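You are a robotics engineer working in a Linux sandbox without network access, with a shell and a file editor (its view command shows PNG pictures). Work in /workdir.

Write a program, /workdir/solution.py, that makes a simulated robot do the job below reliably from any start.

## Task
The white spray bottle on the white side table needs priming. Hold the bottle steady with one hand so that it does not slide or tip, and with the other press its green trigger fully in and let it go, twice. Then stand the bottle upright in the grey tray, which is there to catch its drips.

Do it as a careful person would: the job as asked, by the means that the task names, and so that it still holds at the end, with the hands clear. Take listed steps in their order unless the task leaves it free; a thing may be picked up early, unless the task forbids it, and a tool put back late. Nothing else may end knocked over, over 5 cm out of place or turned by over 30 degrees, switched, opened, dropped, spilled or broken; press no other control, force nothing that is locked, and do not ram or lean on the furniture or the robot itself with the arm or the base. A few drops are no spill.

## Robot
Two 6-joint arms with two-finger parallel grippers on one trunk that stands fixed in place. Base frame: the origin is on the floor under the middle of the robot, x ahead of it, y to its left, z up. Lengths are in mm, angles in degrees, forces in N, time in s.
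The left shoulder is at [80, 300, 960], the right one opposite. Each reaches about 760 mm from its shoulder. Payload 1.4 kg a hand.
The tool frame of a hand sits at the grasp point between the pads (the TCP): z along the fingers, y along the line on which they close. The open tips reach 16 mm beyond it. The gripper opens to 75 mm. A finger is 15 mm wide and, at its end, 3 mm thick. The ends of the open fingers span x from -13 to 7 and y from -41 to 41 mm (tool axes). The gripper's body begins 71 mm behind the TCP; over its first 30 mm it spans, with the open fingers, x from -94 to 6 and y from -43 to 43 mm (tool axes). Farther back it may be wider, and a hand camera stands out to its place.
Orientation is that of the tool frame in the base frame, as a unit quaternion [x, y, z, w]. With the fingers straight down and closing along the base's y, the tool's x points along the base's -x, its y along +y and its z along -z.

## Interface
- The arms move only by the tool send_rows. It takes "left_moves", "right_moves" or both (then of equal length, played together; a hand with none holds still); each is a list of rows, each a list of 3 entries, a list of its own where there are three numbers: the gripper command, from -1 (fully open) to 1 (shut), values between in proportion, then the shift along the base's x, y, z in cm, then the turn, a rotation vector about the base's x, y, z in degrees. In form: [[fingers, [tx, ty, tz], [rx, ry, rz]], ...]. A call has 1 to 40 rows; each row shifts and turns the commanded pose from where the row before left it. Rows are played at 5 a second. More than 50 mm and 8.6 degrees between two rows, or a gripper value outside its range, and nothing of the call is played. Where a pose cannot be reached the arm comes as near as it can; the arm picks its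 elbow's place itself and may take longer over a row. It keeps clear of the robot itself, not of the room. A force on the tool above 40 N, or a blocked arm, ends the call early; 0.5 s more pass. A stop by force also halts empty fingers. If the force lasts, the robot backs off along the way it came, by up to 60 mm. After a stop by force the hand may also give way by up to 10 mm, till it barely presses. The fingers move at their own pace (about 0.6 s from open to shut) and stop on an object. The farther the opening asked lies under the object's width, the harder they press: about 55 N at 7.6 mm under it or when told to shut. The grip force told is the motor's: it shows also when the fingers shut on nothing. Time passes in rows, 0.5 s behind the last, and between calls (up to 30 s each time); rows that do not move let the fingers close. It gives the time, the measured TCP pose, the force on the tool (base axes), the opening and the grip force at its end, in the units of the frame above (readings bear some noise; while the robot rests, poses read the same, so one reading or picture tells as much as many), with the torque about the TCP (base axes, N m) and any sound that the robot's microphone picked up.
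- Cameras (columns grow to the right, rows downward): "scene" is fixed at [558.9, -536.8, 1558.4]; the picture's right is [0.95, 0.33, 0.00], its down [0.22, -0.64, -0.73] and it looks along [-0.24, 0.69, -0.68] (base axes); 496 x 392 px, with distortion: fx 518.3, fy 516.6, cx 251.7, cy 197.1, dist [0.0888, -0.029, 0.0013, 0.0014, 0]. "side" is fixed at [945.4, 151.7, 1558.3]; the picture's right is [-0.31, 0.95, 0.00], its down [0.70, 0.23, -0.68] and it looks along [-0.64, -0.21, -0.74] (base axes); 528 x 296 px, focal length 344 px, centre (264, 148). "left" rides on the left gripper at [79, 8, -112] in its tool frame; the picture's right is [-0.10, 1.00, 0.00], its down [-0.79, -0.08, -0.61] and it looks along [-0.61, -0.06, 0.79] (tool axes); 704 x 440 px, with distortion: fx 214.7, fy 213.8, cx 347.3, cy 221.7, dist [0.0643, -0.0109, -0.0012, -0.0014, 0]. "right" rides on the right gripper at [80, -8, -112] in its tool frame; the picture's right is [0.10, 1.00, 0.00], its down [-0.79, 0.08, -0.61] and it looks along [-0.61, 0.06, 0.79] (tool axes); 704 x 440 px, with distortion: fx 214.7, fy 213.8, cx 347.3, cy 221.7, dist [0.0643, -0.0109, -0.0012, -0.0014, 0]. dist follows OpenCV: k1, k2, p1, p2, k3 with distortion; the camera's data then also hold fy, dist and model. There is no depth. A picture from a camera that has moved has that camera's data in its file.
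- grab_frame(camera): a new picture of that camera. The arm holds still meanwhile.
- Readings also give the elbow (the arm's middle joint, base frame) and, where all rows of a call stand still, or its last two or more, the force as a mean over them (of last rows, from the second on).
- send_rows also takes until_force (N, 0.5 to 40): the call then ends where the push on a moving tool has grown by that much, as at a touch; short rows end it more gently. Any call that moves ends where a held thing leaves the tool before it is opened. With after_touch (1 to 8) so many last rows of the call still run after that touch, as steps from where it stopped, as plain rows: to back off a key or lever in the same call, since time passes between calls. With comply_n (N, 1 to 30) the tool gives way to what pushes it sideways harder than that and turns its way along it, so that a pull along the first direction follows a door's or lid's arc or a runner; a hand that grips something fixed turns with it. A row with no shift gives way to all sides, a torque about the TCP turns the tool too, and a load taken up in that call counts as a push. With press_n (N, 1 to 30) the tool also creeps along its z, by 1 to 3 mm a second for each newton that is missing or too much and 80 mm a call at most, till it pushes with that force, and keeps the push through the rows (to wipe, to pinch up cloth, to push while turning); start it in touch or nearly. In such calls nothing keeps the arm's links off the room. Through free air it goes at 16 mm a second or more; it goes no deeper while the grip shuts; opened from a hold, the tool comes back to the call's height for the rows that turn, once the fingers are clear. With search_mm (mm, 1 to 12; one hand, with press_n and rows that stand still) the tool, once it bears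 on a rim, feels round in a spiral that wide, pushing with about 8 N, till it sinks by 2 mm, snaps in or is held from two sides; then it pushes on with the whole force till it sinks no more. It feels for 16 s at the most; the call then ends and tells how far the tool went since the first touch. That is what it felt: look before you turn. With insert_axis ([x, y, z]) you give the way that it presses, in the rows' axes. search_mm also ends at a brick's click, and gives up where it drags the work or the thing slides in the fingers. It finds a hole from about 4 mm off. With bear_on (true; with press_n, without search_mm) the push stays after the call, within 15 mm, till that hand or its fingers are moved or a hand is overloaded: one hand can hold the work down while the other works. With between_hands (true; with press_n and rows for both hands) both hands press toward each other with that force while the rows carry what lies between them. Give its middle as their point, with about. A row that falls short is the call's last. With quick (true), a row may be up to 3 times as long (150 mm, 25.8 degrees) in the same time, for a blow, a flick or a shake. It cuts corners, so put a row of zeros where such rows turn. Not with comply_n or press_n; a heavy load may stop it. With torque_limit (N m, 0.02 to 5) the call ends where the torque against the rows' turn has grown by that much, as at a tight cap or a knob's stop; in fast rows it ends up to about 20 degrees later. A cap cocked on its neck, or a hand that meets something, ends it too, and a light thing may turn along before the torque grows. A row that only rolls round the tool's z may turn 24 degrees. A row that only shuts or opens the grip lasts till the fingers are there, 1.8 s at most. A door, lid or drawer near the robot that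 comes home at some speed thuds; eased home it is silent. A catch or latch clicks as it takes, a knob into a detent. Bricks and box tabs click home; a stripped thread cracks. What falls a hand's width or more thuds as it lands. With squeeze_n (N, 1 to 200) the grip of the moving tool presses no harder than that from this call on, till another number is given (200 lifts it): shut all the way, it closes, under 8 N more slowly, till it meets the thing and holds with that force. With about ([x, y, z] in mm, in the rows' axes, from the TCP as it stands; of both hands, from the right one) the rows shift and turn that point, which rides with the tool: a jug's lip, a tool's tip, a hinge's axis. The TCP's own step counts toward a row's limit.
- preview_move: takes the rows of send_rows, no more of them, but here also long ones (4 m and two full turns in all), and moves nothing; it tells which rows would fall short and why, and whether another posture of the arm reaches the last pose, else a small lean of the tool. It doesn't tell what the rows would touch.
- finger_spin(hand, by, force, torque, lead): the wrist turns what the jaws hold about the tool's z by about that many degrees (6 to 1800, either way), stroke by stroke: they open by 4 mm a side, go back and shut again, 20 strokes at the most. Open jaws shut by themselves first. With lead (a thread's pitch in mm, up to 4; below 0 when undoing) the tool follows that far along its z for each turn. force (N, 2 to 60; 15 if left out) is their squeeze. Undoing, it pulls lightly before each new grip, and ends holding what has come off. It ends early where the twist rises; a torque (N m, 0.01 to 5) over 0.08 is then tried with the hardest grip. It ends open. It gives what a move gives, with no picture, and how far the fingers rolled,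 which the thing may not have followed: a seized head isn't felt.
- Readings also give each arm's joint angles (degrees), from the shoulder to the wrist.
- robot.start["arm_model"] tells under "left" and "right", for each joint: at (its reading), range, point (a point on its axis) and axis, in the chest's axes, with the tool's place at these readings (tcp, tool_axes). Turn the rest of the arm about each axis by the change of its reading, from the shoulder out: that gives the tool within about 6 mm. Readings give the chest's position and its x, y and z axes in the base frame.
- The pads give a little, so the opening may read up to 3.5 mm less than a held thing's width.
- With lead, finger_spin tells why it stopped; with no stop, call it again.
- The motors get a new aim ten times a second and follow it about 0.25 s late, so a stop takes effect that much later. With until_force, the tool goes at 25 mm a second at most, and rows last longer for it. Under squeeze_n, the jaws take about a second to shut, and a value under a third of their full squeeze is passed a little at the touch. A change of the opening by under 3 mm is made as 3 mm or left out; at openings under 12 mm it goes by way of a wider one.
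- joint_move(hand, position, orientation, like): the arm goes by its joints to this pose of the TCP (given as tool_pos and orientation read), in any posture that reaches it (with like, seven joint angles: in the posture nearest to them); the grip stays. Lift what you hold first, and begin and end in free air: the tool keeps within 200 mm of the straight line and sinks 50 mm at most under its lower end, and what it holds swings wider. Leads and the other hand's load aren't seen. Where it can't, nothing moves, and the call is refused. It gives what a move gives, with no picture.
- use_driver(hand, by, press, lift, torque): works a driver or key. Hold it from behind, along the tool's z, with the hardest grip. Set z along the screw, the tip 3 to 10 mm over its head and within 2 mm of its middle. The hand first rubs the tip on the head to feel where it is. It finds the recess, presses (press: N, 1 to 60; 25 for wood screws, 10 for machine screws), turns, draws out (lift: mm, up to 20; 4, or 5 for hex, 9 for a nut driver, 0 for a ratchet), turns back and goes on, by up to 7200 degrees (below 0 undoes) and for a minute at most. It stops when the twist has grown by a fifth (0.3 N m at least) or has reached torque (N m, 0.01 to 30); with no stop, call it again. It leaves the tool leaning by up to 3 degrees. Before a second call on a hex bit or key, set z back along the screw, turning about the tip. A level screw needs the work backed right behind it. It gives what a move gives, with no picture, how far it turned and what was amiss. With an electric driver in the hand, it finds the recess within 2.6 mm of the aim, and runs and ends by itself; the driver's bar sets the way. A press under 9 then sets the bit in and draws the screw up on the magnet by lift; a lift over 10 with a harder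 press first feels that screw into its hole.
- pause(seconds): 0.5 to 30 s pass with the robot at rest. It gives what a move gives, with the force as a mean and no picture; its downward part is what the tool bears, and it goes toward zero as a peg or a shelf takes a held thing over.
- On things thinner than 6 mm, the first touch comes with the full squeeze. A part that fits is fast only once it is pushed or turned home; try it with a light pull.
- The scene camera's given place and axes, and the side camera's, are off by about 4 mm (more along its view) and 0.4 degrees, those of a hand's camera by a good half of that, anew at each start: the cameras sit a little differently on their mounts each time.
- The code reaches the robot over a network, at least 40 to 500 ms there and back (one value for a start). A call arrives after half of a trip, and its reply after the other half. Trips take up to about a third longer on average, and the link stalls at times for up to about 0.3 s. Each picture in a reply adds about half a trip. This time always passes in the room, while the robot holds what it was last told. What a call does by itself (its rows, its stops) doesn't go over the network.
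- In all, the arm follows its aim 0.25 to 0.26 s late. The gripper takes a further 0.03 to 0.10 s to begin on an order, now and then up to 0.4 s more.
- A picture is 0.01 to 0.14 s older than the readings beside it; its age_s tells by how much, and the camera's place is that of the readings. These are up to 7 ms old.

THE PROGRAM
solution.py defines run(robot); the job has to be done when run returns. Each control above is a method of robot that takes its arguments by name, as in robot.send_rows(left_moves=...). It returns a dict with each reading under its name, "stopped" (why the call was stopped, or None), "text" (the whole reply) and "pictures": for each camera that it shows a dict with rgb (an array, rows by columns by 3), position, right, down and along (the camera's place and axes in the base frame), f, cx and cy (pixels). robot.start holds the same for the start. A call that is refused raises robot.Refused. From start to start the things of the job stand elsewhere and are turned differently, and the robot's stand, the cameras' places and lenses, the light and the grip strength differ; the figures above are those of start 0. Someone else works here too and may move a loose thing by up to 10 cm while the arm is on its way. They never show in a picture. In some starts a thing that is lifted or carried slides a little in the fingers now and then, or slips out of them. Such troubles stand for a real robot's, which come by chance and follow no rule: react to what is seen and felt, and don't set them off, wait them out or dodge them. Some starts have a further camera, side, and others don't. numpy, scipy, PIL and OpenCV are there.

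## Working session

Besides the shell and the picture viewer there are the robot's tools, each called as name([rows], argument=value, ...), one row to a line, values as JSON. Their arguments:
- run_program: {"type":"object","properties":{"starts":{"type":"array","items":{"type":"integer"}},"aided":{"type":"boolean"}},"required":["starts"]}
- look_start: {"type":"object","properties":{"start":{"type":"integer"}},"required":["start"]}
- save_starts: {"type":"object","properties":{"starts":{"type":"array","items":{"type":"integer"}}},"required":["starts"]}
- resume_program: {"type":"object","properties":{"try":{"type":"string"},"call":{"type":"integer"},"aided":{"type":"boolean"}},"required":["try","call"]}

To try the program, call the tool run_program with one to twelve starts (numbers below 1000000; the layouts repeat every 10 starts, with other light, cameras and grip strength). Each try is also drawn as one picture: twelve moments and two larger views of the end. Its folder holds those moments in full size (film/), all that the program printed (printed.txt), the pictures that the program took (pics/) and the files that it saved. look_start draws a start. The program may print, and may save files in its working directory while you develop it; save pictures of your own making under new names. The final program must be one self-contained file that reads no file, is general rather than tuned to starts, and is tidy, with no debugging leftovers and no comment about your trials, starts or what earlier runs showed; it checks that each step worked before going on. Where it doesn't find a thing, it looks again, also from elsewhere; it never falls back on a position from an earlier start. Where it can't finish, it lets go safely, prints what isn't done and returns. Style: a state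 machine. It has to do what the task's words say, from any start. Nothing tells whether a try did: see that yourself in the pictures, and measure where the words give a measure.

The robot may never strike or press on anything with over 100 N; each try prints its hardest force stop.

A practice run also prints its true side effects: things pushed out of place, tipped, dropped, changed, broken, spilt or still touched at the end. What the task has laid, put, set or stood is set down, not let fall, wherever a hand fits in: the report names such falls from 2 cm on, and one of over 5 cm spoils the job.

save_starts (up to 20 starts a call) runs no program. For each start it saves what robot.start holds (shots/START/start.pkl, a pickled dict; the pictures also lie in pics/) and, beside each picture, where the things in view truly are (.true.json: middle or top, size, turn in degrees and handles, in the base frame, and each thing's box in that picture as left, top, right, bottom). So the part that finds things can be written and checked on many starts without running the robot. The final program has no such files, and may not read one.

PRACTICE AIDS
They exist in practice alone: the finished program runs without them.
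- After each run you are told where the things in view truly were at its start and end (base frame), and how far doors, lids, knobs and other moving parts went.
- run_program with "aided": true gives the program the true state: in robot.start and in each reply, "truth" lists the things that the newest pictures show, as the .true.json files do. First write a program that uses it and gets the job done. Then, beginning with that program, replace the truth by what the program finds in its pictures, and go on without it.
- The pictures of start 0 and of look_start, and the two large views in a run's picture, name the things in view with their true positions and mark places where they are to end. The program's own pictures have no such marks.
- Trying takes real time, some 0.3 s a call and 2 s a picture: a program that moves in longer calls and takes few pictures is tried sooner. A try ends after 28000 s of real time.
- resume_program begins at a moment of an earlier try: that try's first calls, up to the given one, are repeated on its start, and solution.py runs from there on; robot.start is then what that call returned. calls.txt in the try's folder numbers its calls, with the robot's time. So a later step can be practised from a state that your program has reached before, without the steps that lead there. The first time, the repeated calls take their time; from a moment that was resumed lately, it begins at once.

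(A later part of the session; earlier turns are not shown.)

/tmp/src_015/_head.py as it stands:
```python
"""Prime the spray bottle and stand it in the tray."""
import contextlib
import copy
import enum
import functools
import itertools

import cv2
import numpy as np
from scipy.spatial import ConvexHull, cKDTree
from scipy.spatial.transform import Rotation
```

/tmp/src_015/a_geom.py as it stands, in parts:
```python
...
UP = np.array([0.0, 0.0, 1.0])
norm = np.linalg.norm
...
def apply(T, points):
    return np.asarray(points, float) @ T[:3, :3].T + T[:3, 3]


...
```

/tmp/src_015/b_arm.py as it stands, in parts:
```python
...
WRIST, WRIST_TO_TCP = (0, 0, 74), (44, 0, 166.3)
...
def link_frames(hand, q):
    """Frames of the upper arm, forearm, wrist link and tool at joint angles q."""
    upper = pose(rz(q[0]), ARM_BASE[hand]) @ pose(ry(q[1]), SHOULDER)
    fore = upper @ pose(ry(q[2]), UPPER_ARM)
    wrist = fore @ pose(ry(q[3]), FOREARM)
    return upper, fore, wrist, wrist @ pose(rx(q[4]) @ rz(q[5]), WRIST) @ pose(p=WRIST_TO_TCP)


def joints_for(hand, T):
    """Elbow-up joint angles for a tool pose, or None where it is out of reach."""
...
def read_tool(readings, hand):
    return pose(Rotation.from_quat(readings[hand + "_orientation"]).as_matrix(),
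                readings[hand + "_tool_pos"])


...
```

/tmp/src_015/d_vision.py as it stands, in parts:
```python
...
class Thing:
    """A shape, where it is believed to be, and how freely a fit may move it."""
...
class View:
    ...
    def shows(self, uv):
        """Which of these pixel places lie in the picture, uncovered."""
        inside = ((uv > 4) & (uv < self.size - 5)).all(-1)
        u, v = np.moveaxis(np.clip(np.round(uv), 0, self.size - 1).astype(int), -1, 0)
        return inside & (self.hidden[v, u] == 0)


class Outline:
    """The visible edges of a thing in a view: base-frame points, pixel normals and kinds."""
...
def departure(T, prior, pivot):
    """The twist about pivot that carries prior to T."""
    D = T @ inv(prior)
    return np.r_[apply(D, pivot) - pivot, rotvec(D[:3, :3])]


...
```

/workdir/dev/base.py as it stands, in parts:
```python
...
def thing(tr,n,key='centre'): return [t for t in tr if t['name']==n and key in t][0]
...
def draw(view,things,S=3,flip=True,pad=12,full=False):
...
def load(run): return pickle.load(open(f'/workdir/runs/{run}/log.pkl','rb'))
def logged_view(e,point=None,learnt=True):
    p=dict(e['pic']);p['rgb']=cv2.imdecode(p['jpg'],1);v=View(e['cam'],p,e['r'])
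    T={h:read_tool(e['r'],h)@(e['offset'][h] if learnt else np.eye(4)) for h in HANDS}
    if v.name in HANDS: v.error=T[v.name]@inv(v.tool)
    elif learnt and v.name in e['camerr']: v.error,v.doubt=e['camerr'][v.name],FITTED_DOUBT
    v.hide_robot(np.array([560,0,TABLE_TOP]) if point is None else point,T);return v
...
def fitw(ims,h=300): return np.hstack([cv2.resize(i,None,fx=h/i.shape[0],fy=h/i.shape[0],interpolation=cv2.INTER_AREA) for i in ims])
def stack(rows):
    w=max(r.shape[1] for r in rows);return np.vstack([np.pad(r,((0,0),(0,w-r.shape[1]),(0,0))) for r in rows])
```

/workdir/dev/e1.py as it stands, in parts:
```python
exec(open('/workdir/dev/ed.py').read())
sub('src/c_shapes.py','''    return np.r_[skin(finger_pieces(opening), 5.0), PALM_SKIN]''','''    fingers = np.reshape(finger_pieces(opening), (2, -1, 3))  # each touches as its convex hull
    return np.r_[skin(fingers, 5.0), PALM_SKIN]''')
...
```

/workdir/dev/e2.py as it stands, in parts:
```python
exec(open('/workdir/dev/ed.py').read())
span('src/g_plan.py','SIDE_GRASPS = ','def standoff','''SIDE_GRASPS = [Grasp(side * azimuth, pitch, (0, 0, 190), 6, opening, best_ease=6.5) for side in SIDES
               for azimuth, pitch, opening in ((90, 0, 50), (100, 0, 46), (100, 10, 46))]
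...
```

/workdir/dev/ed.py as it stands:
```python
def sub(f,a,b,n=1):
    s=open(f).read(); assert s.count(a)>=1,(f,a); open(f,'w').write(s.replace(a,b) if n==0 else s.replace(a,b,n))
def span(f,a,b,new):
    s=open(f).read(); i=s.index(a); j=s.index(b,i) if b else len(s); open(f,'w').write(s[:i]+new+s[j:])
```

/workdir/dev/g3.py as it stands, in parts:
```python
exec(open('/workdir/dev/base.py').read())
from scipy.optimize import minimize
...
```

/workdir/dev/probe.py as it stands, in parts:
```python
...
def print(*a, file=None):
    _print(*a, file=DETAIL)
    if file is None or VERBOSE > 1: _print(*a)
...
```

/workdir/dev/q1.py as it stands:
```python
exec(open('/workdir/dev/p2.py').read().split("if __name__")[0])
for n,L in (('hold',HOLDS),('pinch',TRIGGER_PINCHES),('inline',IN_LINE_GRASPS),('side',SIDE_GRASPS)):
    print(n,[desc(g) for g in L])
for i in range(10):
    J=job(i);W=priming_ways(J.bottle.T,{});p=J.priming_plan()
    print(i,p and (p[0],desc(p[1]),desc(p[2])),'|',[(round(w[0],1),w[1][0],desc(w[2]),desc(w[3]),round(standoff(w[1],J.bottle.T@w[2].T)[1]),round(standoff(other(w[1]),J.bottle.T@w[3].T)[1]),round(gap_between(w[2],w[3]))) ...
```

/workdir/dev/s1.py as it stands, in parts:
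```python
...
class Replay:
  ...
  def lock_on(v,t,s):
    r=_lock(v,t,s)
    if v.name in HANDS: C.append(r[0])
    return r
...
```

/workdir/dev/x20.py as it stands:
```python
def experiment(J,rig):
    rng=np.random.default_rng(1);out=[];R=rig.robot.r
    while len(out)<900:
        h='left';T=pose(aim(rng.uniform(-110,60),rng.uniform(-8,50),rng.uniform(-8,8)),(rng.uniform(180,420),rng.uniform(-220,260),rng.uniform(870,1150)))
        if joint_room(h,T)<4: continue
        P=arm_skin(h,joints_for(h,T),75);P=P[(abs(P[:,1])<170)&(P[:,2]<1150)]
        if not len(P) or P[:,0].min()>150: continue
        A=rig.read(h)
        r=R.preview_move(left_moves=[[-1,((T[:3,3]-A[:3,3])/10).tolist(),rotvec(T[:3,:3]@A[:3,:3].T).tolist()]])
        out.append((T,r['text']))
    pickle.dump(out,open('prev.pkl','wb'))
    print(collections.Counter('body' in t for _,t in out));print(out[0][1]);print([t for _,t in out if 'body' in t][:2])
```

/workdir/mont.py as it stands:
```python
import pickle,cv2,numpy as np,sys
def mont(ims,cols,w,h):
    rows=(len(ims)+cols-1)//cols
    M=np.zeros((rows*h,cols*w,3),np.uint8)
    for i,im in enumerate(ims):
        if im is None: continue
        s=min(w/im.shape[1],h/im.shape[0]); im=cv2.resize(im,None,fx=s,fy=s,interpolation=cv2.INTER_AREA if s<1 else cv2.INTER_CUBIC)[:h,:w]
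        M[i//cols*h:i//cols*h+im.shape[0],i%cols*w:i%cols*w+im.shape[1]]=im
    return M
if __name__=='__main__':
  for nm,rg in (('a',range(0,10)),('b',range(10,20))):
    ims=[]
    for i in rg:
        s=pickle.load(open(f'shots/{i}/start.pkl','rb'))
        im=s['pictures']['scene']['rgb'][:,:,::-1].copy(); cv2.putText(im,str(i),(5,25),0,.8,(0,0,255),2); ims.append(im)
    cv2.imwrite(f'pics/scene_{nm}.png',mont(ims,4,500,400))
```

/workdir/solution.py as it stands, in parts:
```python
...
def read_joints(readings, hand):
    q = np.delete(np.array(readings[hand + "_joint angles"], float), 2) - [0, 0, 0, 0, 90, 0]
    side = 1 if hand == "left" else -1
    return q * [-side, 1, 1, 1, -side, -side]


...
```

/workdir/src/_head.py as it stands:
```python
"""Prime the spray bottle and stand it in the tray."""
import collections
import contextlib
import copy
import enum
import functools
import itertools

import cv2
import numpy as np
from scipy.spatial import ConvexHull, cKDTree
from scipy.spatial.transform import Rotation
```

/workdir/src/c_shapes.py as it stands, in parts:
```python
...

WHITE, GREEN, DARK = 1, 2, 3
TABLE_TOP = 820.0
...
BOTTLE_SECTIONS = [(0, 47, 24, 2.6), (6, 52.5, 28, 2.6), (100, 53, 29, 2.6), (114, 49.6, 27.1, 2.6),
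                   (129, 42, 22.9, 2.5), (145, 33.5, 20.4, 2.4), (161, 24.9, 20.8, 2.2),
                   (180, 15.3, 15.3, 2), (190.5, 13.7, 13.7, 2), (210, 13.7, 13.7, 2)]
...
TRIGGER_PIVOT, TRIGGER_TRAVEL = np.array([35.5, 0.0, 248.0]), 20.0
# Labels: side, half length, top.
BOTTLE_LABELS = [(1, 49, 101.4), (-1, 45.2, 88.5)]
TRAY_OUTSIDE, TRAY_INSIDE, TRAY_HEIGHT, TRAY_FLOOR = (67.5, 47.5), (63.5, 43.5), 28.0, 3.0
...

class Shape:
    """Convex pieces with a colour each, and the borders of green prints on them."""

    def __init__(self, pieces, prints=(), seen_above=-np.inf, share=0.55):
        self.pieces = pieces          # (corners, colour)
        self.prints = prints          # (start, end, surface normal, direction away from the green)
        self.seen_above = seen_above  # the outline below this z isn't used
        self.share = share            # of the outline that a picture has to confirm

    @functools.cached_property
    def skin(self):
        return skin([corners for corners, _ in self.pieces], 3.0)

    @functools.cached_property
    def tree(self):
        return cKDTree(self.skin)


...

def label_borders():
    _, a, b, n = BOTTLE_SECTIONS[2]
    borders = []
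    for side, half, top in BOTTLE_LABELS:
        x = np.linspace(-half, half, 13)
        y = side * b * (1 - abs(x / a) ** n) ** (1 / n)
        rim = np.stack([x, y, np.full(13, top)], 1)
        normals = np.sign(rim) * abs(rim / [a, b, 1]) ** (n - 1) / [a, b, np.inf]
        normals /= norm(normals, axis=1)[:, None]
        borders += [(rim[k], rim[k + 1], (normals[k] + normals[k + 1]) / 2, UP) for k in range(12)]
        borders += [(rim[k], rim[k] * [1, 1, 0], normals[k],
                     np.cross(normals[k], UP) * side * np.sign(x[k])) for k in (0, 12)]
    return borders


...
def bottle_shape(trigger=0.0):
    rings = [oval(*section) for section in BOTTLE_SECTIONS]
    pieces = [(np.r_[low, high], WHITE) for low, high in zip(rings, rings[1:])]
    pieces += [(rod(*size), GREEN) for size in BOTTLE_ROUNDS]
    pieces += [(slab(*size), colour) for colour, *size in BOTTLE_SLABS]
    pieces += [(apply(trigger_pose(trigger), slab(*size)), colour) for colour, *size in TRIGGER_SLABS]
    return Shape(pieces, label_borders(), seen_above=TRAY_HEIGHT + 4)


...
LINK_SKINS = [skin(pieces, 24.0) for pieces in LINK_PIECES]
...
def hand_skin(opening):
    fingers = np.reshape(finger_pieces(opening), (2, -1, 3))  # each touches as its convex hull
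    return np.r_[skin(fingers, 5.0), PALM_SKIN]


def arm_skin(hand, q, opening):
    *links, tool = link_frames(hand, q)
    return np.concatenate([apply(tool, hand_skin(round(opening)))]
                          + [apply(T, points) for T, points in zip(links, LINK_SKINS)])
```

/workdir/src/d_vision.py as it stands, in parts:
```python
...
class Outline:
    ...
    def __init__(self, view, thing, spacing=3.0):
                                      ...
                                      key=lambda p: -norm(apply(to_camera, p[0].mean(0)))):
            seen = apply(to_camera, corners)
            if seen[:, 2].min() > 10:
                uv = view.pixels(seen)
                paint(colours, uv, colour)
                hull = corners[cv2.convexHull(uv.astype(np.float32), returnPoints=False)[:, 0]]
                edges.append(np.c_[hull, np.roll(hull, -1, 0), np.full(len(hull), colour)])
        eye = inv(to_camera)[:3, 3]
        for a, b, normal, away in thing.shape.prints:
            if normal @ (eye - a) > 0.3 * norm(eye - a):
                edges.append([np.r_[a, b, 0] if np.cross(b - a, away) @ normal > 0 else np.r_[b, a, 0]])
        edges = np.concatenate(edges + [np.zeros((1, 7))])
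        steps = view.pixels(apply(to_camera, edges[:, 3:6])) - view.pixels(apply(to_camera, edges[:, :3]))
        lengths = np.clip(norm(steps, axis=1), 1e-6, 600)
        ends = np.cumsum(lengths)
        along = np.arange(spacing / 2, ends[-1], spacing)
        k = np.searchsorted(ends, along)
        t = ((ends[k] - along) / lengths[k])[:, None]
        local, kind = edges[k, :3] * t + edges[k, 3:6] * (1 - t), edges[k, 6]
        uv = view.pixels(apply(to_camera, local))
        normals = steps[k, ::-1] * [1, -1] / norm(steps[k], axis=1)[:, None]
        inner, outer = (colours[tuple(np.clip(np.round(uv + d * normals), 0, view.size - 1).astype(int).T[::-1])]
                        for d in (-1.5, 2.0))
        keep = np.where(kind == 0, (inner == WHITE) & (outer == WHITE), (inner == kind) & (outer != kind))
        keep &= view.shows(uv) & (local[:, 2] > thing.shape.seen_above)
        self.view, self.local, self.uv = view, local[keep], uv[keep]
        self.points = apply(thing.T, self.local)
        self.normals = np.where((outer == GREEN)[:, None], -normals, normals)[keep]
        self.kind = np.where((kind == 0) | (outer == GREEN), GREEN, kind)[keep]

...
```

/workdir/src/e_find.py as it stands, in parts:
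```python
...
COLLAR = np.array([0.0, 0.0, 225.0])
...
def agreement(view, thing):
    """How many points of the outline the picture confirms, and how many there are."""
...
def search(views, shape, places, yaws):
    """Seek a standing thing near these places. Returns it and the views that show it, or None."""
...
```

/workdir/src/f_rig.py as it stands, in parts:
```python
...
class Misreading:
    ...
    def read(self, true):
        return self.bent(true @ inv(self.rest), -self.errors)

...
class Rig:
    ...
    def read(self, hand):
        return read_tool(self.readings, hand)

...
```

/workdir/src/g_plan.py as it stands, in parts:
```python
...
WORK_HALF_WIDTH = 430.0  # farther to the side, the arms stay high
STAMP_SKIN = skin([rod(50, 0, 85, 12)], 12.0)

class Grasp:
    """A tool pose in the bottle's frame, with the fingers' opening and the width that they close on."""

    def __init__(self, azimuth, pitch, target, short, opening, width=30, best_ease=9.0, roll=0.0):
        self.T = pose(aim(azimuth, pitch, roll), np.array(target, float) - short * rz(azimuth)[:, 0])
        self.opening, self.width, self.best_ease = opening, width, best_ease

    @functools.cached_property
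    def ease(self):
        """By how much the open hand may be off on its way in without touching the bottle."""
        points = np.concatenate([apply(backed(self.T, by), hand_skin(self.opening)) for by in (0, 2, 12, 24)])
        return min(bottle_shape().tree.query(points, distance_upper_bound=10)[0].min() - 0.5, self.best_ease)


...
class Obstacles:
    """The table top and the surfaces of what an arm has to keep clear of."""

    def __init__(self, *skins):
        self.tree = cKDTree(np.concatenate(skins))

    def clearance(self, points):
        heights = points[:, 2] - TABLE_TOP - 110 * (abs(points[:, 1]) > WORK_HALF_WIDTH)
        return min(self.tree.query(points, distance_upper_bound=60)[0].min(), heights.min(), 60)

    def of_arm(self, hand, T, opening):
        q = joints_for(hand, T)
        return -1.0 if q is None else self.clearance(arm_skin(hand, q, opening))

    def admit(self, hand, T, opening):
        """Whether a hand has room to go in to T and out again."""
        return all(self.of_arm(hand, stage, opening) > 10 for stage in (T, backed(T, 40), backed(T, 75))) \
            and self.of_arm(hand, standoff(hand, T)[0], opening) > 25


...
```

```bash
cd /workdir && python - <<'EOF'
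exec(open('/workdir/dev/base.py').read())
D=pickle.load(open('runs/021_start7/prev.pkl','rb'))
import collections,re
print(collections.Counter(re.sub(r'[-\d.]+','',t)[:90] for _,t in D))
for T,t in D:
    if 'body' in t:
        q=joints_for('left',T);F=link_frames('left',q);print(q,'wr',F[2][:3,3],'w2',apply(F[2],WRIST),'tcp',T[:3,3],re.search('short by.*?degrees',t)[0])
y=np.array(['body' in t for _,t in D])
S=[arm_skin('left',joints_for('left',T),75) for T,_ in D]
best=[]
for Y in (60,100,150,200):
  for Z in (950,975,1000,1025,1050,1075,1100,1200):
    m=np.array([P[(abs(P[:,1])<Y)&(P[:,2]<Z),0].min(initial=400) for P in S]);th=m[y].max();best.append(((m[~y]<=th).sum(),Y,Z,round(th)))
print(sorted(best)[:8])
EOF
```

```text
Counter({'left hand would fall short: row  (row : the arm would meet the other arm; short by  mm and': 564, 'every row is in reach': 324, "left hand would fall short: row  (row : the arm would meet the robot's body; short by  mm ": 12})
[-52.4 -67.2 150.   31.6  -4.4  -9.8] wr [  67.5  290.2 1152.6] w2 [ 108.7  236.9 1121.9] tcp [ 194.2  134.2 1013.6] short by 20.0 mm and 2.0 degrees
[-64.7 -52.4 144.7  64.3 -63.7 -66.3] wr [  84.8  247.5 1171. ] w2 [  97.3  221.  1103.1] tcp [227.6 252.4 995.2] short by 39.0 mm and 11.0 degrees
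[-46.  -16.6 163.6   0.7 -61.2 -59.6] wr [ 149.1  207.6 1040.3] w2 [176.6 179.1 977.7] tcp [297.4 237.6 870.1] short by 30.0 mm and 7.0 degrees
[-58.  -83.4 154.7  30.8 -10.5   1.7] wr [  44.4  324.9 1125.5] w2 [  82.8  263.6 1110. ] tcp [ 189.3  152.8 1032.7] short by 32.0 mm and 5.0 degrees
[-69.9 -39.6 159.1  32.4 -34.4 -46.2] wr [  92.5  211.3 1095. ] w2 [ 104.5  178.6 1029.7] tcp [184.1 158.7 878.5] short by 114.0 mm and 8.0 degrees
[-66.2 -52.5 144.2  63.2 -42.7 -55.5] wr [  83.   247.8 1173.5] w2 [  95.7  219.  1106.5] tcp [190.7 217.3 963.1] short by 33.0 mm and 5.0 degrees
[-74.2  -0.7 158.9 -41.8 -16.   -2.4] wr [ 104.5  142.5 1018.9] w2 [122.5  78.8 986. ] tcp [198.6 -28.7 875.3] short by 32.0 mm and 2.0 degrees
[-35.6 -57.7 156.4  35.    4.   -1.1] wr [  99.2  271.9 1123.1] w2 [ 142.7  240.8 1071.9] tcp [207.9 178.7 925.4] short by 66.0 mm and 1.0 degrees
[-54.4 -56.8 158.7  24.   -6.4   1.2] wr [  89.7  258.4 1112.7] w2 [ 124.6  209.7 1069.2] tcp [203.1 133.1 936.7] short by 51.0 mm and 2.0 degrees
[-52.1 -61.8 170.6  29.6 -38.1 -36.9] wr [  83.7  269.5 1062.5] w2 [ 113.9  230.8 1007.2] tcp [222.3 224.7 873.8] short by 126.0 mm and 16.0 degrees
[-78.    1.4 163.5 -58.5 -19.7  -3.4] wr [  90.9  155.  1003. ] w2 [105.7  85.6 982.1] tcp [187.  -38.9 895.5] short by 39.0 mm and 3.0 degrees
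[-33.8 -78.8 150.2  46.6   2.7   7.3] wr [  38.5  314.4 1146.5] w2 [  92.8  278.1 1111.7] tcp [196.6 206.  995. ] short by 38.0 mm and 2.0 degrees
[(np.int64(534), 200, 1025, 150), (np.int64(612), 200, 1050, 129), (np.int64(678), 200, 1075, 129), (np.int64(726), 200, 1100, 129), (np.int64(871), 200, 1200, 129), (np.int64(888), 60, 950, 400), (np.int64(888), 60, 975, 400), (np.int64(888), 60, 1000, 400)]
```

```bash
cd /workdir && python - <<'EOF'
exec(open('/workdir/dev/base.py').read())
D=pickle.load(open('runs/021_start7/prev.pkl','rb'))
e=[x for x in load('019_start7') if x['n']==11][0]
R=cKDTree(arm_skin('right',read_joints(e['r'],'right'),75))
d=np.array([R.query(arm_skin('left',joints_for('left',T),75))[0].min() for T,_ in D]);y=np.array(['other arm' in t for _,t in D])
for lo,hi in zip([0,3,6,10,15,20,25,30,40,50,70],[3,6,10,15,20,25,30,40,50,70,500]): m=(d>=lo)&(d<hi);print(lo,hi,m.sum(),y[m].sum())
EOF
sed -i 's/rng.uniform(180,420),rng.uniform(-220,260),rng.uniform(870,1150)/rng.uniform(190,400),rng.uniform(-160,160),rng.uniform(870,1080)/; s/abs(P\[:,1\])<170/abs(P[:,1])<200/' dev/x20.py; head -12 runs/019_start7/calls.txt;  python dev/resume.py 019_start7 2 dev/x20.py next && python -c "import solution"; grep -n "J.bottle=Thing" solution.py | cut -c1-150
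```

```text
0 3 626 538
3 6 48 23
6 10 28 3
10 15 15 0
15 20 18 0
20 25 22 0
25 30 12 0
30 40 32 0
40 50 23 0
50 70 52 0
70 500 24 0
1 2.8 s send_rows
2 5.5 s send_rows
3 7.4 s send_rows
4 10.9 s send_rows
5 11.0 s grab_frame
6 11.3 s grab_frame
7 11.5 s grab_frame
8 11.9 s grab_frame
9 33.0 s send_rows
10 35.5 s send_rows
11 35.6 s grab_frame
12 35.8 s grab_frame
1608:    J.bottle=Thing(bottle_shape(),None); J.tray=Thing(tray_shape(),None)
```

resume_program(try="019_start7", call=2)

```text
start 7: the program ran to its end; ended at 116 s after 900 calls; force stops 0; side effects: none; picture: runs/022_start7/film.png
truly, at the start (base frame, mm): spray bottle middle [358.0, -114.0, 955.0], turned 165.0 degrees; spray bottle trigger middle [394.0, -123.0, 1045.0], turned to -0.0 degrees (shut 0.0, open 20.0); housing tray top [440.0, 47.0, 823.0], turned 154.0 degrees; rubber stamp middle [583.0, 190.0, 859.0], turned -90.0 degrees; housing tray middle [440.0, 47.0, 834.0], turned 154.0 degrees; workpiece pallet middle [532.0, 540.0, 823.0], turned -90.0 degrees; cylinder housing middle [698.0, 606.0, 825.0], turned -90.0 degrees
truly, at the end (base frame, mm): spray bottle middle [358.0, -114.0, 955.0], turned 165.0 degrees; spray bottle trigger middle [394.0, -123.0, 1045.0], turned to -0.0 degrees (shut 0.0, open 20.0); housing tray top [440.0, 47.0, 823.0], turned 154.0 degrees; rubber stamp middle [583.0, 190.0, 859.0], turned -90.0 degrees; housing tray middle [440.0, 47.0, 834.0], turned 154.0 degrees
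truly, parts that move: spray bottle trigger turns from 0 (shut) to 20 (open) degrees: -0 at the start, -0 to -0 on the way, -0 at the end
Counter({False: 852, True: 48})
every row is in reach
["left hand would fall short: row 1 (row 1: the arm would meet the robot's body; short by 18.0 mm and 1.0 degrees; no clear posture reaches the last pose from here; it does with the tool turned by [-5.0, 9.0, -11.0] degrees about the base axes)", "left hand would fall short: row 1 (row 1: the arm would meet the robot's body; short by 129.0 mm and 12.0 degrees; no clear posture reaches the last pose from here; it does with the tool turned by [6.0, 14.0, 0.0] degrees about the base axes)"]
```

```bash
cd /workdir && python - <<'EOF'
exec(open('/workdir/dev/base.py').read())
D=pickle.load(open('runs/022_start7/prev.pkl','rb'))
import collections,re
print(collections.Counter(re.sub(r'[-\d.]+','',t)[:90] for _,t in D))
D=[(T,t) for T,t in D if 'other' not in t]
for T,t in D[:400]:
    if 'body' in t:
        q=joints_for('left',T);F=link_frames('left',q);print(q,'wr',F[2][:3,3],'w2',apply(F[2],WRIST),'tcp',T[:3,3],re.search('short by.*?degrees',t)[0])
y=np.array(['body' in t for _,t in D])
Q=[joints_for('left',T) for T,_ in D]
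def S(q):
    F=link_frames('left',q);return np.concatenate([apply(F[3],hand_skin(75)),apply(F[2],LINK_SKINS[2]),apply(F[1],LINK_SKINS[1])])
S=[S(q) for q in Q]
best=[]
for Y in (60,100,150,200,260,350):
  for Z in (900,925,950,975,1000,1025,1050,1075,1100):
    m=np.array([P[(abs(P[:,1])<Y)&(P[:,2]<Z),0].min(initial=400) for P in S]);th=m[y].max();best.append((int((m[~y]<=th).sum()),Y,Z,round(th),np.sort(m[y])[-4:]))
for b in sorted(best,key=lambda b:b[0])[:8]: print(b)
EOF
```

```text
Counter({'every row is in reach': 852, "left hand would fall short: row  (row : the arm would meet the robot's body; short by  mm ": 48})
[-77.   34.2  95.   36.1 -68.2 -81. ] wr [ 149.2  -86.1 1069.9] w2 [ 153.5 -104.3  998.3] tcp [292.6 -91.9 897.9] short by 18.0 mm and 1.0 degrees
[-81.  -57.2 170.3  17.6 -48.1 -32.1] wr [  67.3  253.6 1062. ] w2 [  76.1  198.2 1013.8] tcp [194.3 142.9 901.7] short by 129.0 mm and 12.0 degrees
[-85.3  13.3 125.7  32.  -58.9 -73.9] wr [  83.7   14.3 1071.2] w2 [ 84.7   2.8 998.1] tcp [205.4   5.9 875.6] short by 12.0 mm and 0.0 degrees
[-83.2  14.6 149.5 -40.3 -63.1 -28.4] wr [ 85.1  90.1 996.2] w2 [ 92.4  29.1 954.9] tcp [237.  -10.2 870.5] short by 71.0 mm and 6.0 degrees
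[-66.1  11.3 151.3 -53.4   4.8  -0.8] wr [ 142.1  115.1 1002.9] w2 [170.4  51.3 978.4] tcp [214.7 -84.2 882.2] short by 49.0 mm and 7.0 degrees
[-73.8 -11.1 166.2 -29.6 -70.4 -32.4] wr [  95.3  178.2 1022. ] w2 [112.  120.4 979. ] tcp [266.6 121.6 903.4] short by 32.0 mm and 3.0 degrees
[-75.4  31.  117.6 -22.7 -57.4 -39.2] wr [ 144.7  -24.  1008.3] w2 [159.9 -82.  964.9] tcp [ 299.  -119.6  871.1] short by 67.0 mm and 3.0 degrees
[-79.2  39.2 123.2 -60.4 -61.2 -12.6] wr [119.6 -12.4 948.9] w2 [133.2 -83.5 933.5] tcp [ 286.3 -133.4  873. ] short by 100.0 mm and 7.0 degrees
[-77.2  62.3  42.2  78.5 -65.8 -95.4] wr [ 172.  -193.4 1079.5] w2 [ 171.2 -189.7 1005.6] tcp [ 301.3 -158.7  897.4] short by 8.0 mm and 0.0 degrees
[-80.1  25.4 113.5   8.4 -64.5 -55.3] wr [ 118.5  -34.3 1053.4] w2 [125.4 -73.7 991.1] tcp [264.  -85.2 889.8] short by 30.0 mm and 1.0 degrees
[-80.9   6.1 134.1  33.9 -70.7 -85.8] wr [  99.7   52.3 1072.5] w2 [100.9  44.8 998.9] tcp [242.6  60.8 902.7] short by 15.0 mm and 1.0 degrees
[-90.7  35.5 109.8 -27.8 -77.5 -22.8] wr [  55.8  -62.2 1007.6] w2 [  55.  -127.8  973.5] tcp [ 213.4 -157.5  913.3] short by 57.0 mm and 5.0 degrees
[-82.3  45.4  85.6  41.1 -74.5 -79.8] wr [ 118.  -128.4 1029.7] w2 [ 119.3 -138.5  956.4] tcp [ 267.2 -122.5  870.1] short by 80.0 mm and 4.0 degrees
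[-75.7  16.6 128.8  -3.9 -62.8 -53. ] wr [ 129.9   24.9 1045.2] w2 [141.2 -19.7 987.2] tcp [280.3 -31.7 886.7] short by 32.0 mm and 2.0 degrees
[-89.2  19.7 126.5 -18.3 -65.4 -30.6] wr [  64.2    4.9 1038.2] w2 [ 65.1 -53.5 992.7] tcp [207.7 -98.7 907.8] short by 29.0 mm and 2.0 degrees
[-77.7  27.3 134.8 -69.9 -32.7  -3.7] wr [118.2  32.6 979.8] w2 [133.9 -39.6 977.1] tcp [ 249.1 -157.5  927.9] short by 48.0 mm and 5.0 degrees
[-74.5  23.3 152.6 -76.  -25.9  -3.7] wr [114.  105.6 962.4] w2 [133.6  35.3 949.8] tcp [238.9 -81.8 880.7] short by 83.0 mm and 10.0 degrees
[-89.6  20.3 142.4 -57.4 -71.2  -6.9] wr [ 61.6  58.3 991.4] w2 [ 62.1 -13.1 971.9] tcp [218.1 -57.1 914.2] short by 50.0 mm and 4.0 degrees
[-75.8  19.5 121.1   6.  -59.4 -56.1] wr [ 136.1   -0.5 1058. ] w2 [146.1 -40.1 996.3] tcp [277.6 -51.7 886. ] short by 20.0 mm and 1.0 degrees
[-79.8  28.3 129.8 -58.  -70.6  -5.9] wr [111.7  12.2 987.5] w2 [124.6 -59.5 974.7] tcp [286.5 -82.2 921.2] short by 44.0 mm and 4.0 degrees
[ -82.6   29.1  108.1   46.9  -76.2 -101.2] wr [ 106.   -55.9 1051.7] w2 [105.4 -50.6 977.9] tcp [255.6 -33.8 895.8] short by 43.0 mm and 3.0 degrees
[-62.3   7.5 138.6  33.7 -66.  -95.3] wr [ 171.8   86.8 1051.7] w2 [171.9  86.6 977.7] tcp [292.7 145.1 870.1] short by 33.0 mm and 4.0 degrees
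[-77.5  12.5 126.4  25.1 -64.2 -73.2] wr [ 121.1   23.2 1072.6] w2 [ 125.5    3.2 1001.5] tcp [257.7  13.8 891.9] short by 11.0 mm and 0.0 degrees
[-75.3  16.8 134.  -40.8 -27.2 -13.3] wr [ 127.9   40.6 1028.1] w2 [ 145.5  -26.6 1002.7] tcp [ 242.8 -134.1  910.2] short by 15.0 mm and 1.0 degrees
[-79.9  11.1 136.2 -22.4 -32.7 -28.3] wr [ 104.5   50.1 1045.4] w2 [ 115.2   -9.7 1003.2] tcp [204.2 -97.4 885. ] short by 6.0 mm and 0.0 degrees
(247, 260, 975, 146, array([130.3, 137.3, 141.2, 146.2]))
(247, 350, 975, 146, array([130.3, 137.3, 141.2, 146.2]))
(309, 260, 1000, 146, array([114.7, 130.3, 131. , 146.2]))
(309, 350, 1000, 146, array([114.7, 130.3, 131. , 146.2]))
(366, 200, 1025, 146, array([114.3, 118.8, 131. , 146.2]))
(372, 260, 1025, 146, array([104.6, 118.8, 131. , 146.2]))
(373, 350, 1025, 146, array([104.6, 118.8, 131. , 146.2]))
(386, 150, 1050, 146, array([111.3, 118.2, 136. , 146.2]))
```

```bash
cd /workdir && python - <<'EOF'
exec(open('/workdir/dev/base.py').read())
D=pickle.load(open('runs/022_start7/prev.pkl','rb'))
y=np.array(['body' in t for _,t in D])
Q=[joints_for('left',T) for T,_ in D]
W=np.array([apply(link_frames('left',q)[2],WRIST) for q in Q]);W1=np.array([link_frames('left',q)[2][:3,3] for q in Q])
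import matplotlib; matplotlib.use('Agg')
EOF
python - <<'EOF'
exec(open('/workdir/dev/base.py').read())
D=pickle.load(open('runs/022_start7/prev.pkl','rb'))
y=np.array(['body' in t for _,t in D])
Q=[joints_for('left',T) for T,_ in D]
def S(q,parts):
    F=link_frames('left',q);return np.concatenate([[apply(F[3],hand_skin(75)),apply(F[2],LINK_SKINS[2]),apply(F[1],LINK_SKINS[1]),apply(F[2],[WRIST]),apply(F[3],[[-44,0,-190],[-44,0,-130]])][k] for k in parts])
for parts in ([0,1,2],[1],[3],[3,4],[1,2]):
  SS=[S(q,parts) for q in Q];SS=[P[(P[:,0]<260)&(abs(P[:,1])<235)] for P in SS]
  best=[]
  for X in (60,90,110,130,150,170,190):
    for Z in (860,880,900,920,940,960,980,1000):
      m=np.array([np.hypot(np.maximum(P[:,0]-X,0),np.maximum(P[:,2]-Z,0)).min(initial=400) for P in SS]);th=np.sort(m[y])[-2];best.append((int((m[~y]<=th).sum()),X,Z,round(th),np.sort(m[y])[-4:]))
  print(parts,*sorted(best,key=lambda b:b[0])[:3])
EOF
```

```text
[0, 1, 2] (78, 130, 860, 40, array([24.3, 30.6, 39.5, 99.2])) (88, 110, 860, 51, array([39.5, 44.3, 50.6, 99.2])) (91, 150, 880, 20, array([ 4.3, 10.6, 19.5, 79.2]))
[1] (248, 60, 940, 124, array([ 92.1, 110.8, 124.1, 159.2])) (248, 60, 960, 109, array([ 87.1, 104.1, 108.6, 139.2])) (271, 60, 920, 144, array([100.9, 116.4, 144.1, 179.2]))
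[3] (85, 60, 880, 182, array([167.8, 181.3, 182. , 243. ])) (89, 60, 860, 201, array([183.2, 196.1, 201. , 262.4])) (91, 90, 920, 138, array([118. , 133.1, 137.9, 197.3]))
[3, 4] (75, 110, 960, 85, array([ 68.4,  83.2,  84.6, 140.4])) (79, 90, 920, 127, array([112.8, 126.1, 126.7, 184.6])) (83, 60, 860, 192, array([179.6, 192.1, 192.1, 251.3]))
[1, 2] (200, 60, 940, 111, array([ 92.1, 107.8, 110.8, 159.2])) (204, 60, 920, 128, array([100.9, 116.4, 127.8, 179.2])) (223, 60, 900, 148, array([115.2, 125. , 147.8, 199.2]))Traceback (most recent call last):
  File "<stdin>", line 6, in <module>
ModuleNotFoundError: No module named 'matplotlib'
```

```bash
cd /workdir && python - <<'EOF'
exec(open('/workdir/dev/base.py').read())
D=pickle.load(open('runs/022_start7/prev.pkl','rb'))
y=np.array(['body' in t for _,t in D])
from scipy.optimize import differential_evolution
Ts=np.array([T for T,_ in D])
def margin(v):
    p=Ts[:,:3,:3]@np.array([v[0],0,v[1]])+Ts[:,:3,3];d=np.stack([p[:,0]-v[2],abs(p[:,1])-v[3],p[:,2]-v[4]],1)
    return norm(np.maximum(d,0),axis=1)+np.minimum(d.max(1),0)-v[5]
def loss(v): m=margin(v);return np.log1p(np.exp(np.clip(np.where(y,m,-m)/4,-30,30))).sum()
for seed in (0,1):
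    r=differential_evolution(loss,[(-100,110),(-260,0),(0,260),(0,400),(700,1100),(0,120)],seed=seed,maxiter=150,popsize=15);m=margin(r.x)
    print(r.x,r.fun,'missed',np.sort(m[y])[-5:],'false',(m[~y]<0).sum(),np.sort(m[~y])[:5])
for T in [load('019_start7')[k] for k in range(len(load('019_start7'))) if load('019_start7')[k]['n'] in (119,155,239,328,80)]:
    Ts=read_tool(T['r'],'left')[None];print(margin(r.x))
EOF
```

```text
[  96.4 -116.2  130.1  341.3  815.6   53.7] 52.4371259944346 missed [  1.4   5.1  11.3  41.1 100.1] false 3 [-5.2 -2.9 -0.1  0.7  1.4]
[  96.4 -116.2  130.1  373.4  815.6   53.7] 52.437125987328805 missed [  1.4   5.1  11.3  41.1 100.1] false 3 [-5.2 -2.9 -0.1  0.7  1.4]
[35.2]
[0.3]
[-0.7]
[-0.1]
[-0.6]
```

```bash
cd /workdir && cat > dev/t8.py <<'EOF'
"""t8.py run n n n ... : zoomed hand pictures, raw and with the locked outline"""
exec(open('/workdir/dev/base.py').read())
ims=[]
for a in sys.argv[1:]:
    if '_' in a: L={e['n']:e for e in load(a)};continue
    e=L[int(a)];b=Thing(bottle_shape(),e['B'])
    v=logged_view(e,apply(b.T,COLLAR));c,l=lock_on(v,b,[0,20]);print(e['n'],e['state'],e['cam'],agreement(v,b),c,departure(l.error,v.error,v.pivot))
    q=Outline(l,b).uv;lo=np.maximum(q.min(0)-12,0).astype(int);hi=(q.max(0)+12).astype(int)
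    raw=cv2.resize(cv2.imdecode(e['pic']['jpg'],1)[lo[1]:hi[1],lo[0]:hi[0],::-1],None,fx=4,fy=4,interpolation=cv2.INTER_CUBIC)[::-1,::-1]
    ims+=[raw,draw(l,[b],S=4)]
cv2.imwrite('pics/t8.png',fitw(ims,640))
EOF
python dev/t8.py 019_start7 80 24 019_start1 473 019_start8 150
```

```text
80 hold left [ 28.  117.5] [ 58.5 127.2] [ 1.2 -0.2 13.9 -0.3 -3.6 -1. ]
24 hold right [  2.5 139.5] [116.5 143.2] [-0.5  3.6  3.1  0.5 -1.1  1.3]
473 pick right [ 17.5 114.8] [ 63.  117.5] [-3.6  2.7 -7.9  0.6  1.  -0.6]
150 pick right [  6.5 114.5] [ 71.5 116.2] [-4.1 -7.4 -6.2 -0.  -3.   0. ]
```

View /workdir/pics/t8.png

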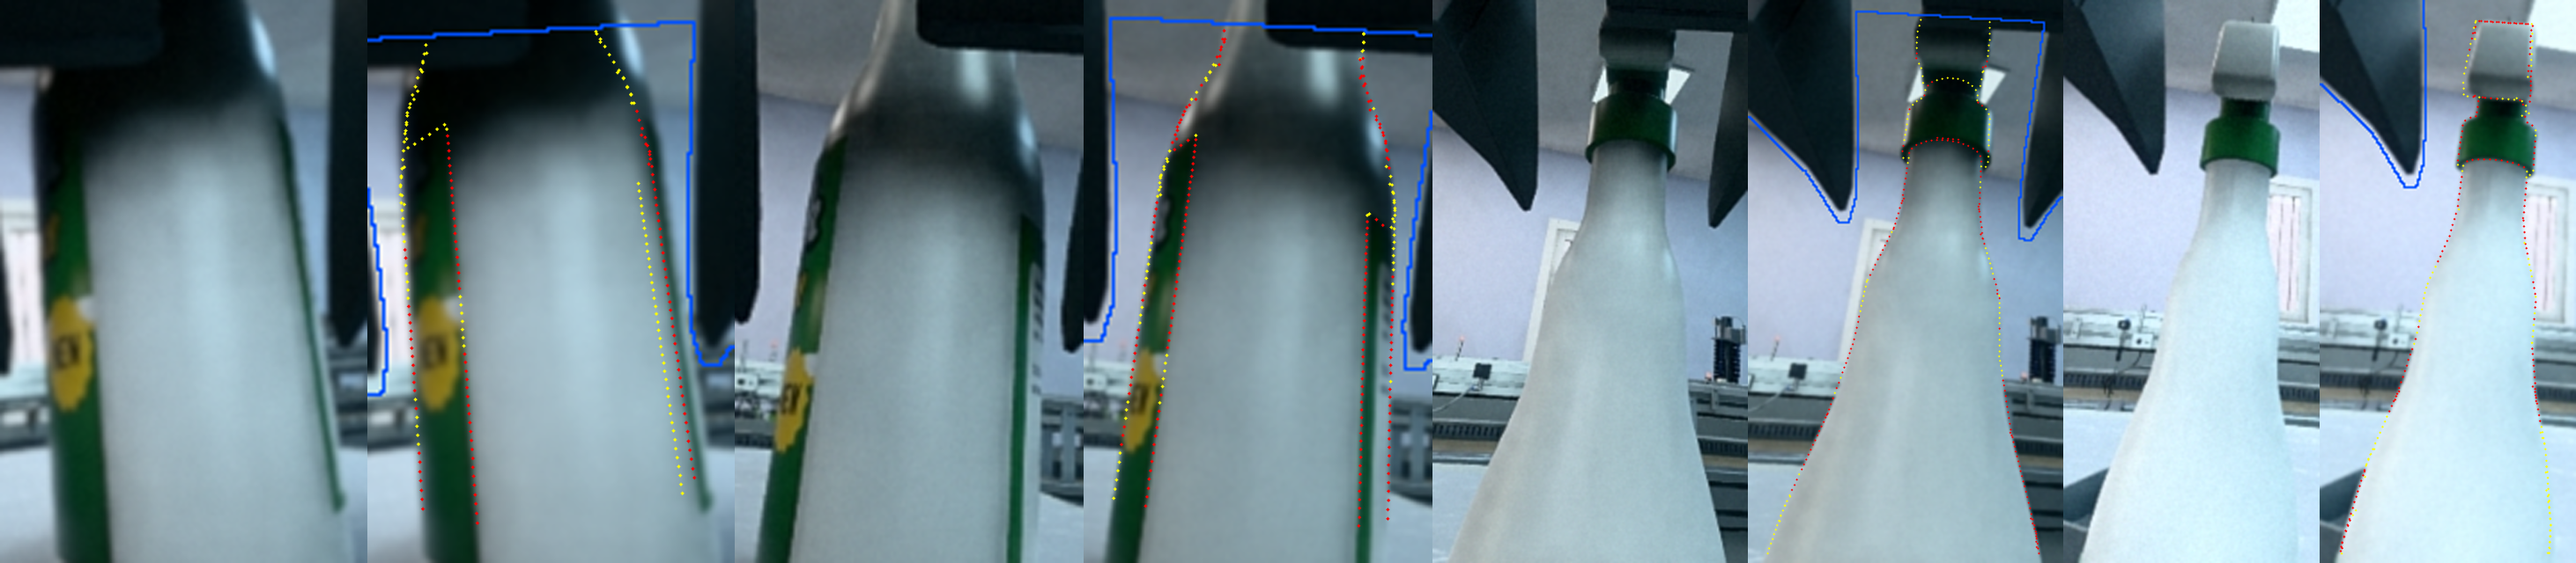

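```bash
cd /workdir && cat > dev/e3.py <<'EOF'
exec(open('/workdir/dev/ed.py').read())
sub('src/c_shapes.py','WHITE, GREEN, DARK = 1, 2, 3','WHITE, GREEN, DARK, MOTTLED = 1, 2, 3, 4')
sub('src/c_shapes.py','''# Labels: side, half length, top.
BOTTLE_LABELS = [(1, 49, 101.4), (-1, 45.2, 88.5)]''','''# Labels, both framed in green: colour, side, half length, top.
BOTTLE_LABELS = [(GREEN, 1, 49, 101.4), (MOTTLED, -1, 45.2, 88.5)]''')
sub('src/c_shapes.py','''    """Convex pieces with a colour each, and the borders of green prints on them."""

    def __init__(self, pieces, prints=(), seen_above=-np.inf, share=0.55):
        self.pieces = pieces          # (corners, colour)
        self.prints = prints          # (start, end, surface normal, direction away from the green)
''','''    """Convex pieces with a colour each, and the labels on them."""

    def __init__(self, pieces, labels=(), seen_above=-np.inf, share=0.55):
        self.pieces = pieces          # (corners, colour)
        self.labels = labels
        self.borders = [border for _, *size in labels for border in label_borders(*size)]
''')
span('src/c_shapes.py','def label_borders','@functools.cache\ndef bottle_shape','')
sub('src/c_shapes.py','''class Shape:''','''def label_borders(side, half, top):
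    """Stretches of a label's border: start, end, surface normal, direction away from the label."""
    _, a, b, n = BOTTLE_SECTIONS[2]
    x = np.linspace(-half, half, 13)
    rim = np.stack([x, side * b * (1 - abs(x / a) ** n) ** (1 / n), np.full(13, top)], 1)
    normals = np.sign(rim) * abs(rim / [a, b, 1]) ** (n - 1) / [a, b, np.inf]
    normals /= norm(normals, axis=1)[:, None]
    return ([(rim[k], rim[k + 1], (normals[k] + normals[k + 1]) / 2, UP) for k in range(12)]
            + [(rim[k], rim[k] * [1, 1, 0], normals[k], np.cross(normals[k], UP) * side * np.sign(x[k]))
               for k in (0, 12)])


class Shape:''')
sub('src/c_shapes.py','Shape(pieces, label_borders(),','Shape(pieces, BOTTLE_LABELS,')
sub('src/d_vision.py','thing.shape.prints','thing.shape.borders')
sub('src/d_vision.py','''        keep &= view.shows(uv) & (local[:, 2] > thing.shape.seen_above)
''','''        for colour, side, half, top in thing.shape.labels:
            kind[(kind == WHITE) & (side * local[:, 1] > 0) & (abs(local[:, 0]) < half) & (local[:, 2] < top)] = colour
        keep &= view.shows(uv) & (local[:, 2] > thing.shape.seen_above) & (kind != MOTTLED)
''')
sub('src/g_plan.py','''STAMP_SKIN =''','''STAND_EDGE, STAND_MARGIN = (130.0, 816.0), 28.0  # x and z of the upper front edge of the robot's stand
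STAMP_SKIN =''')
sub('src/g_plan.py','''        return min(self.tree.query(points, distance_upper_bound=60)[0].min(), heights.min(), 60)''','''        from_stand = norm(np.maximum(points[:, ::2] - STAND_EDGE, 0), axis=1) - STAND_MARGIN
        return min(self.tree.query(points, distance_upper_bound=60)[0].min(), heights.min(), from_stand.min(), 60)''')
sub('src/g_plan.py','"""The table top and the surfaces of what an arm has to keep clear of."""','"""The table top, the robot\'s stand and the surfaces of what else an arm has to keep clear of."""')
EOF
python dev/e3.py; python - <<'EOF'
exec(open('/workdir/dev/base.py').read())
D=pickle.load(open('runs/022_start7/prev.pkl','rb'))
y=np.array(['body' in t for _,t in D]);O=Obstacles(np.zeros((1,3)))
c=np.array([O.of_arm('left',T,75) for T,_ in D]);print(np.sort(c[y])[-8:],(c[~y]<10).sum())
EOF
python dev/q1.py | tail -10 | cut -c1-60; (python dev/s1.py 019_start1 019_start4 019_start5 018_start0 > /tmp/a.txt &  python dev/s1.py 019_start7 019_start8 019_start9 018_start6 > /tmp/b.txt; wait); grep -v reac /tmp/a.txt /tmp/b.txt -h
```

```text
[12.8 13.1 13.6 14.9 20.5 26.7 42.7 60. ] 42
0 ('right', 'az0 p20 w23 e5.0', 'az-110 p-0 w30 e6.2') | [(n
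1 ('right', 'az0 p30 w56 e8.5', 'az-90 p10 w30 e3.0') | [(np
2 ('right', 'az0 p20 w56 e8.3', 'az-100 p10 w30 e5.3') | [(n
3 ('right', 'az180 p30 w23 e5.0', 'az90 p-0 w30 e4.3') | [(n
4 ('left', 'az0 p30 w56 e8.5', 'az90 p5 w30 e3.6') | [(np.fl
5 ('right', 'az180 p30 w23 e5.0', 'az90 p-0 w30 e4.3') | [(9
6 ('right', 'az180 p30 w23 e5.0', 'az90 p-0 w30 e4.3') | [(n
7 ('right', 'az0 p30 w56 e8.5', 'az-90 p10 w30 e3.0') | [(np
8 ('left', 'az0 p20 w23 e5.0', 'az90 p-0 w30 e4.3') | [(np.f
9 ('right', 'az180 p30 w23 e5.0', 'az90 p-0 w30 e4.3') | [(n
9/1 hold#11    | 0.77 26.1mm 3.4|!0.48  0.0mm 0.0|!0.46  0.0mm 0.0|!0.39  0.0mm 0.0
9/1 hold#66    | 0.67  6.9mm 0.8|!0.54  0.0mm 0.0|!0.50  0.0mm 0.0|!0.48  0.0mm 0.0
9/1 hold#119   | 0.67  6.5mm 1.1| 0.62  1.5mm 1.4|!0.48  0.0mm 0.0|!0.54  0.0mm 0.0
9/1 hold#143   | 0.65  3.0mm 1.4|!0.48  0.0mm 0.0
9/1 hold#162   | 0.62 10.3mm 1.2| 0.56  2.4mm 0.6|!0.52  0.0mm 0.0|!0.41  0.0mm 0.0
9/1 hold#212   | 0.65  5.3mm 1.2| 0.55  3.6mm 0.6|!0.50  0.0mm 0.0|!0.46  0.0mm 0.0
9/1 hold#264   | 0.77 29.2mm 3.5| 0.77  4.2mm 0.7| 0.71  7.0mm 1.8|!0.35  0.0mm 0.0
9/1 hold#316   | 0.77 27.2mm 3.5| 0.78  5.6mm 0.9| 0.71  4.5mm 2.4| 0.67  4.8mm 3.5
9/1 pick#381   | 0.78 23.7mm 3.0| 0.61  8.4mm 2.4| 0.76  4.9mm 0.7|!0.51  0.0mm 0.0
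9/1 pick#406   | 0.88 23.9mm 2.8| 0.79 14.0mm 3.2|!0.47  0.0mm 0.0|!0.42  0.0mm 0.0
9/1 pick#431   | 0.79 24.3mm 2.6| 0.67  6.5mm 1.9| 0.69  6.7mm 0.7|!0.48  0.0mm 0.0
9/1 pick#459   | 0.82 22.2mm 3.0| 0.79 13.3mm 1.2|!0.46  0.0mm 0.0|!0.48  0.0mm 0.0
9/1 pick#486   | 0.75 22.8mm 2.6| 0.66  7.9mm 1.7| 0.76  4.6mm 0.6|!0.48  0.0mm 0.0
9/1 pick#512   | 0.68 24.3mm 4.5| 0.85 21.8mm 2.9
9/4 hold#10    | 0.66 16.3mm 1.3|!0.50  0.0mm 0.0|!0.43  0.0mm 0.0|!0.41  0.0mm 0.0
9/4 pick#69    | 0.86 14.9mm 2.3| 0.73  3.6mm 0.4| 0.76  1.2mm 0.2| 0.62  1.9mm 2.1
9/5 hold#10    | 0.87  3.6mm 0.4| 0.77  2.3mm 1.1| 0.77  2.6mm 0.9| 0.74  1.5mm 0.4
9/5 pick#66    | 0.86  7.4mm 1.2| 0.89  2.1mm 1.7| 0.81  1.5mm 0.9| 0.64  1.7mm 0.6
8/0 hold#10    | 0.90 11.0mm 3.0| 0.88  4.6mm 1.1| 0.87  1.3mm 0.6| 0.93  1.9mm 0.9
8/0 pick#70    | 0.66 10.1mm 2.4| 0.75  3.1mm 0.8| 0.77  1.5mm 1.4| 0.73  1.6mm 1.0
8/0 pick#146   | 0.75 12.7mm 6.4| 0.74  4.5mm 1.2| 0.77  0.8mm 0.3| 0.58  1.6mm 0.8
fails 24 share pct [35.3 45.3 54.5 75. ] jumps [[ 1.7  0.7]
 [ 6.8  2.1]
 [21.8  4. ]]
9/7 hold#11    | 0.67  8.9mm 1.8| 0.67  5.6mm 2.4| 0.73  2.1mm 0.6| 0.75  4.8mm 1.8
9/7 hold#69    | 0.61 13.9mm 0.7|!0.52  0.0mm 0.0|!0.40  0.0mm 0.0|!0.25  0.0mm 0.0
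9/7 hold#93    | 0.62 12.6mm 2.0|!0.47  0.0mm 0.0
9/7 hold#112   | 0.56 14.5mm 0.8|!0.49  0.0mm 0.0|!0.53  0.0mm 0.0|!0.54  0.0mm 0.0
9/7 hold#148   | 0.62 13.4mm 0.7|!0.52  0.0mm 0.0
9/7 hold#168   | 0.63 15.7mm 1.3|!0.53  0.0mm 0.0|!0.38  0.0mm 0.0|!0.28  0.0mm 0.0
9/7 hold#192   | 0.66 10.4mm 1.0|!0.46  0.0mm 0.0
9/7 hold#211   | 0.57 12.2mm 0.8|!0.52  0.0mm 0.0
9/7 hold#232   | 0.61 14.9mm 0.9|!0.50  0.0mm 0.0|!0.51  0.0mm 0.0
9/7 hold#257   | 0.60 14.1mm 0.6|!0.52  0.0mm 0.0|!0.40  0.0mm 0.0|!0.40  0.0mm 0.0
9/7 hold#281   | 0.63  9.9mm 1.1|!0.47  0.0mm 0.0
9/7 hold#300   | 0.57 11.4mm 1.2|!0.51  0.0mm 0.0
9/7 hold#321   | 0.62 15.0mm 1.0|!0.49  0.0mm 0.0
9/8 hold#10    | 0.65 10.3mm 1.5| 0.65  3.2mm 1.8| 0.60  2.4mm 1.5| 0.64  3.7mm 0.8
9/8 pick#73    | 0.68  8.4mm 1.8| 0.69  2.9mm 0.7| 0.73  1.1mm 0.1| 0.65  2.4mm 1.2
9/8 pick#140   | 0.58 15.8mm 5.1| 0.59 11.5mm 2.2|!0.48  0.0mm 0.0
9/8 pick#164   | 0.78  3.1mm 5.1|!0.54  0.0mm 0.0|!0.40  0.0mm 0.0
9/8 pick#190   |!0.49  0.0mm 0.0|!0.55  0.0mm 0.0| 0.62 20.9mm 2.6|!0.53  0.0mm 0.0
9/8 pick#357   | 0.77 22.6mm 2.7| 0.71  7.6mm 2.2| 0.71  1.7mm 1.2| 0.64  2.8mm 1.3
9/9 hold#10    | 0.81  8.6mm 2.3| 0.80  3.9mm 0.7| 0.76  2.7mm 0.6| 0.74  2.8mm 0.4
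9/9 pick#79    | 0.83  4.2mm 0.9| 0.75  1.7mm 0.7| 0.69  1.6mm 0.2| 0.57  0.6mm 0.7
8/6 hold#10    | 0.86  5.7mm 1.5| 0.83  2.4mm 0.6| 0.80  2.5mm 0.9| 0.74  1.5mm 0.4
8/6 pick#67    | 0.90  5.6mm 0.6| 0.89  2.8mm 1.7| 0.82  1.8mm 0.9| 0.70  0.9mm 0.5
8/6 pick#161   | 0.88  6.0mm 0.7| 0.88  4.5mm 0.9| 0.76  0.3mm 0.1| 0.61  1.8mm 0.6
fails 27 share pct [24.8 40.2 52.  64.7] jumps [[ 1.6  0.5]
 [ 4.6  1.8]
 [20.9  3. ]]
```

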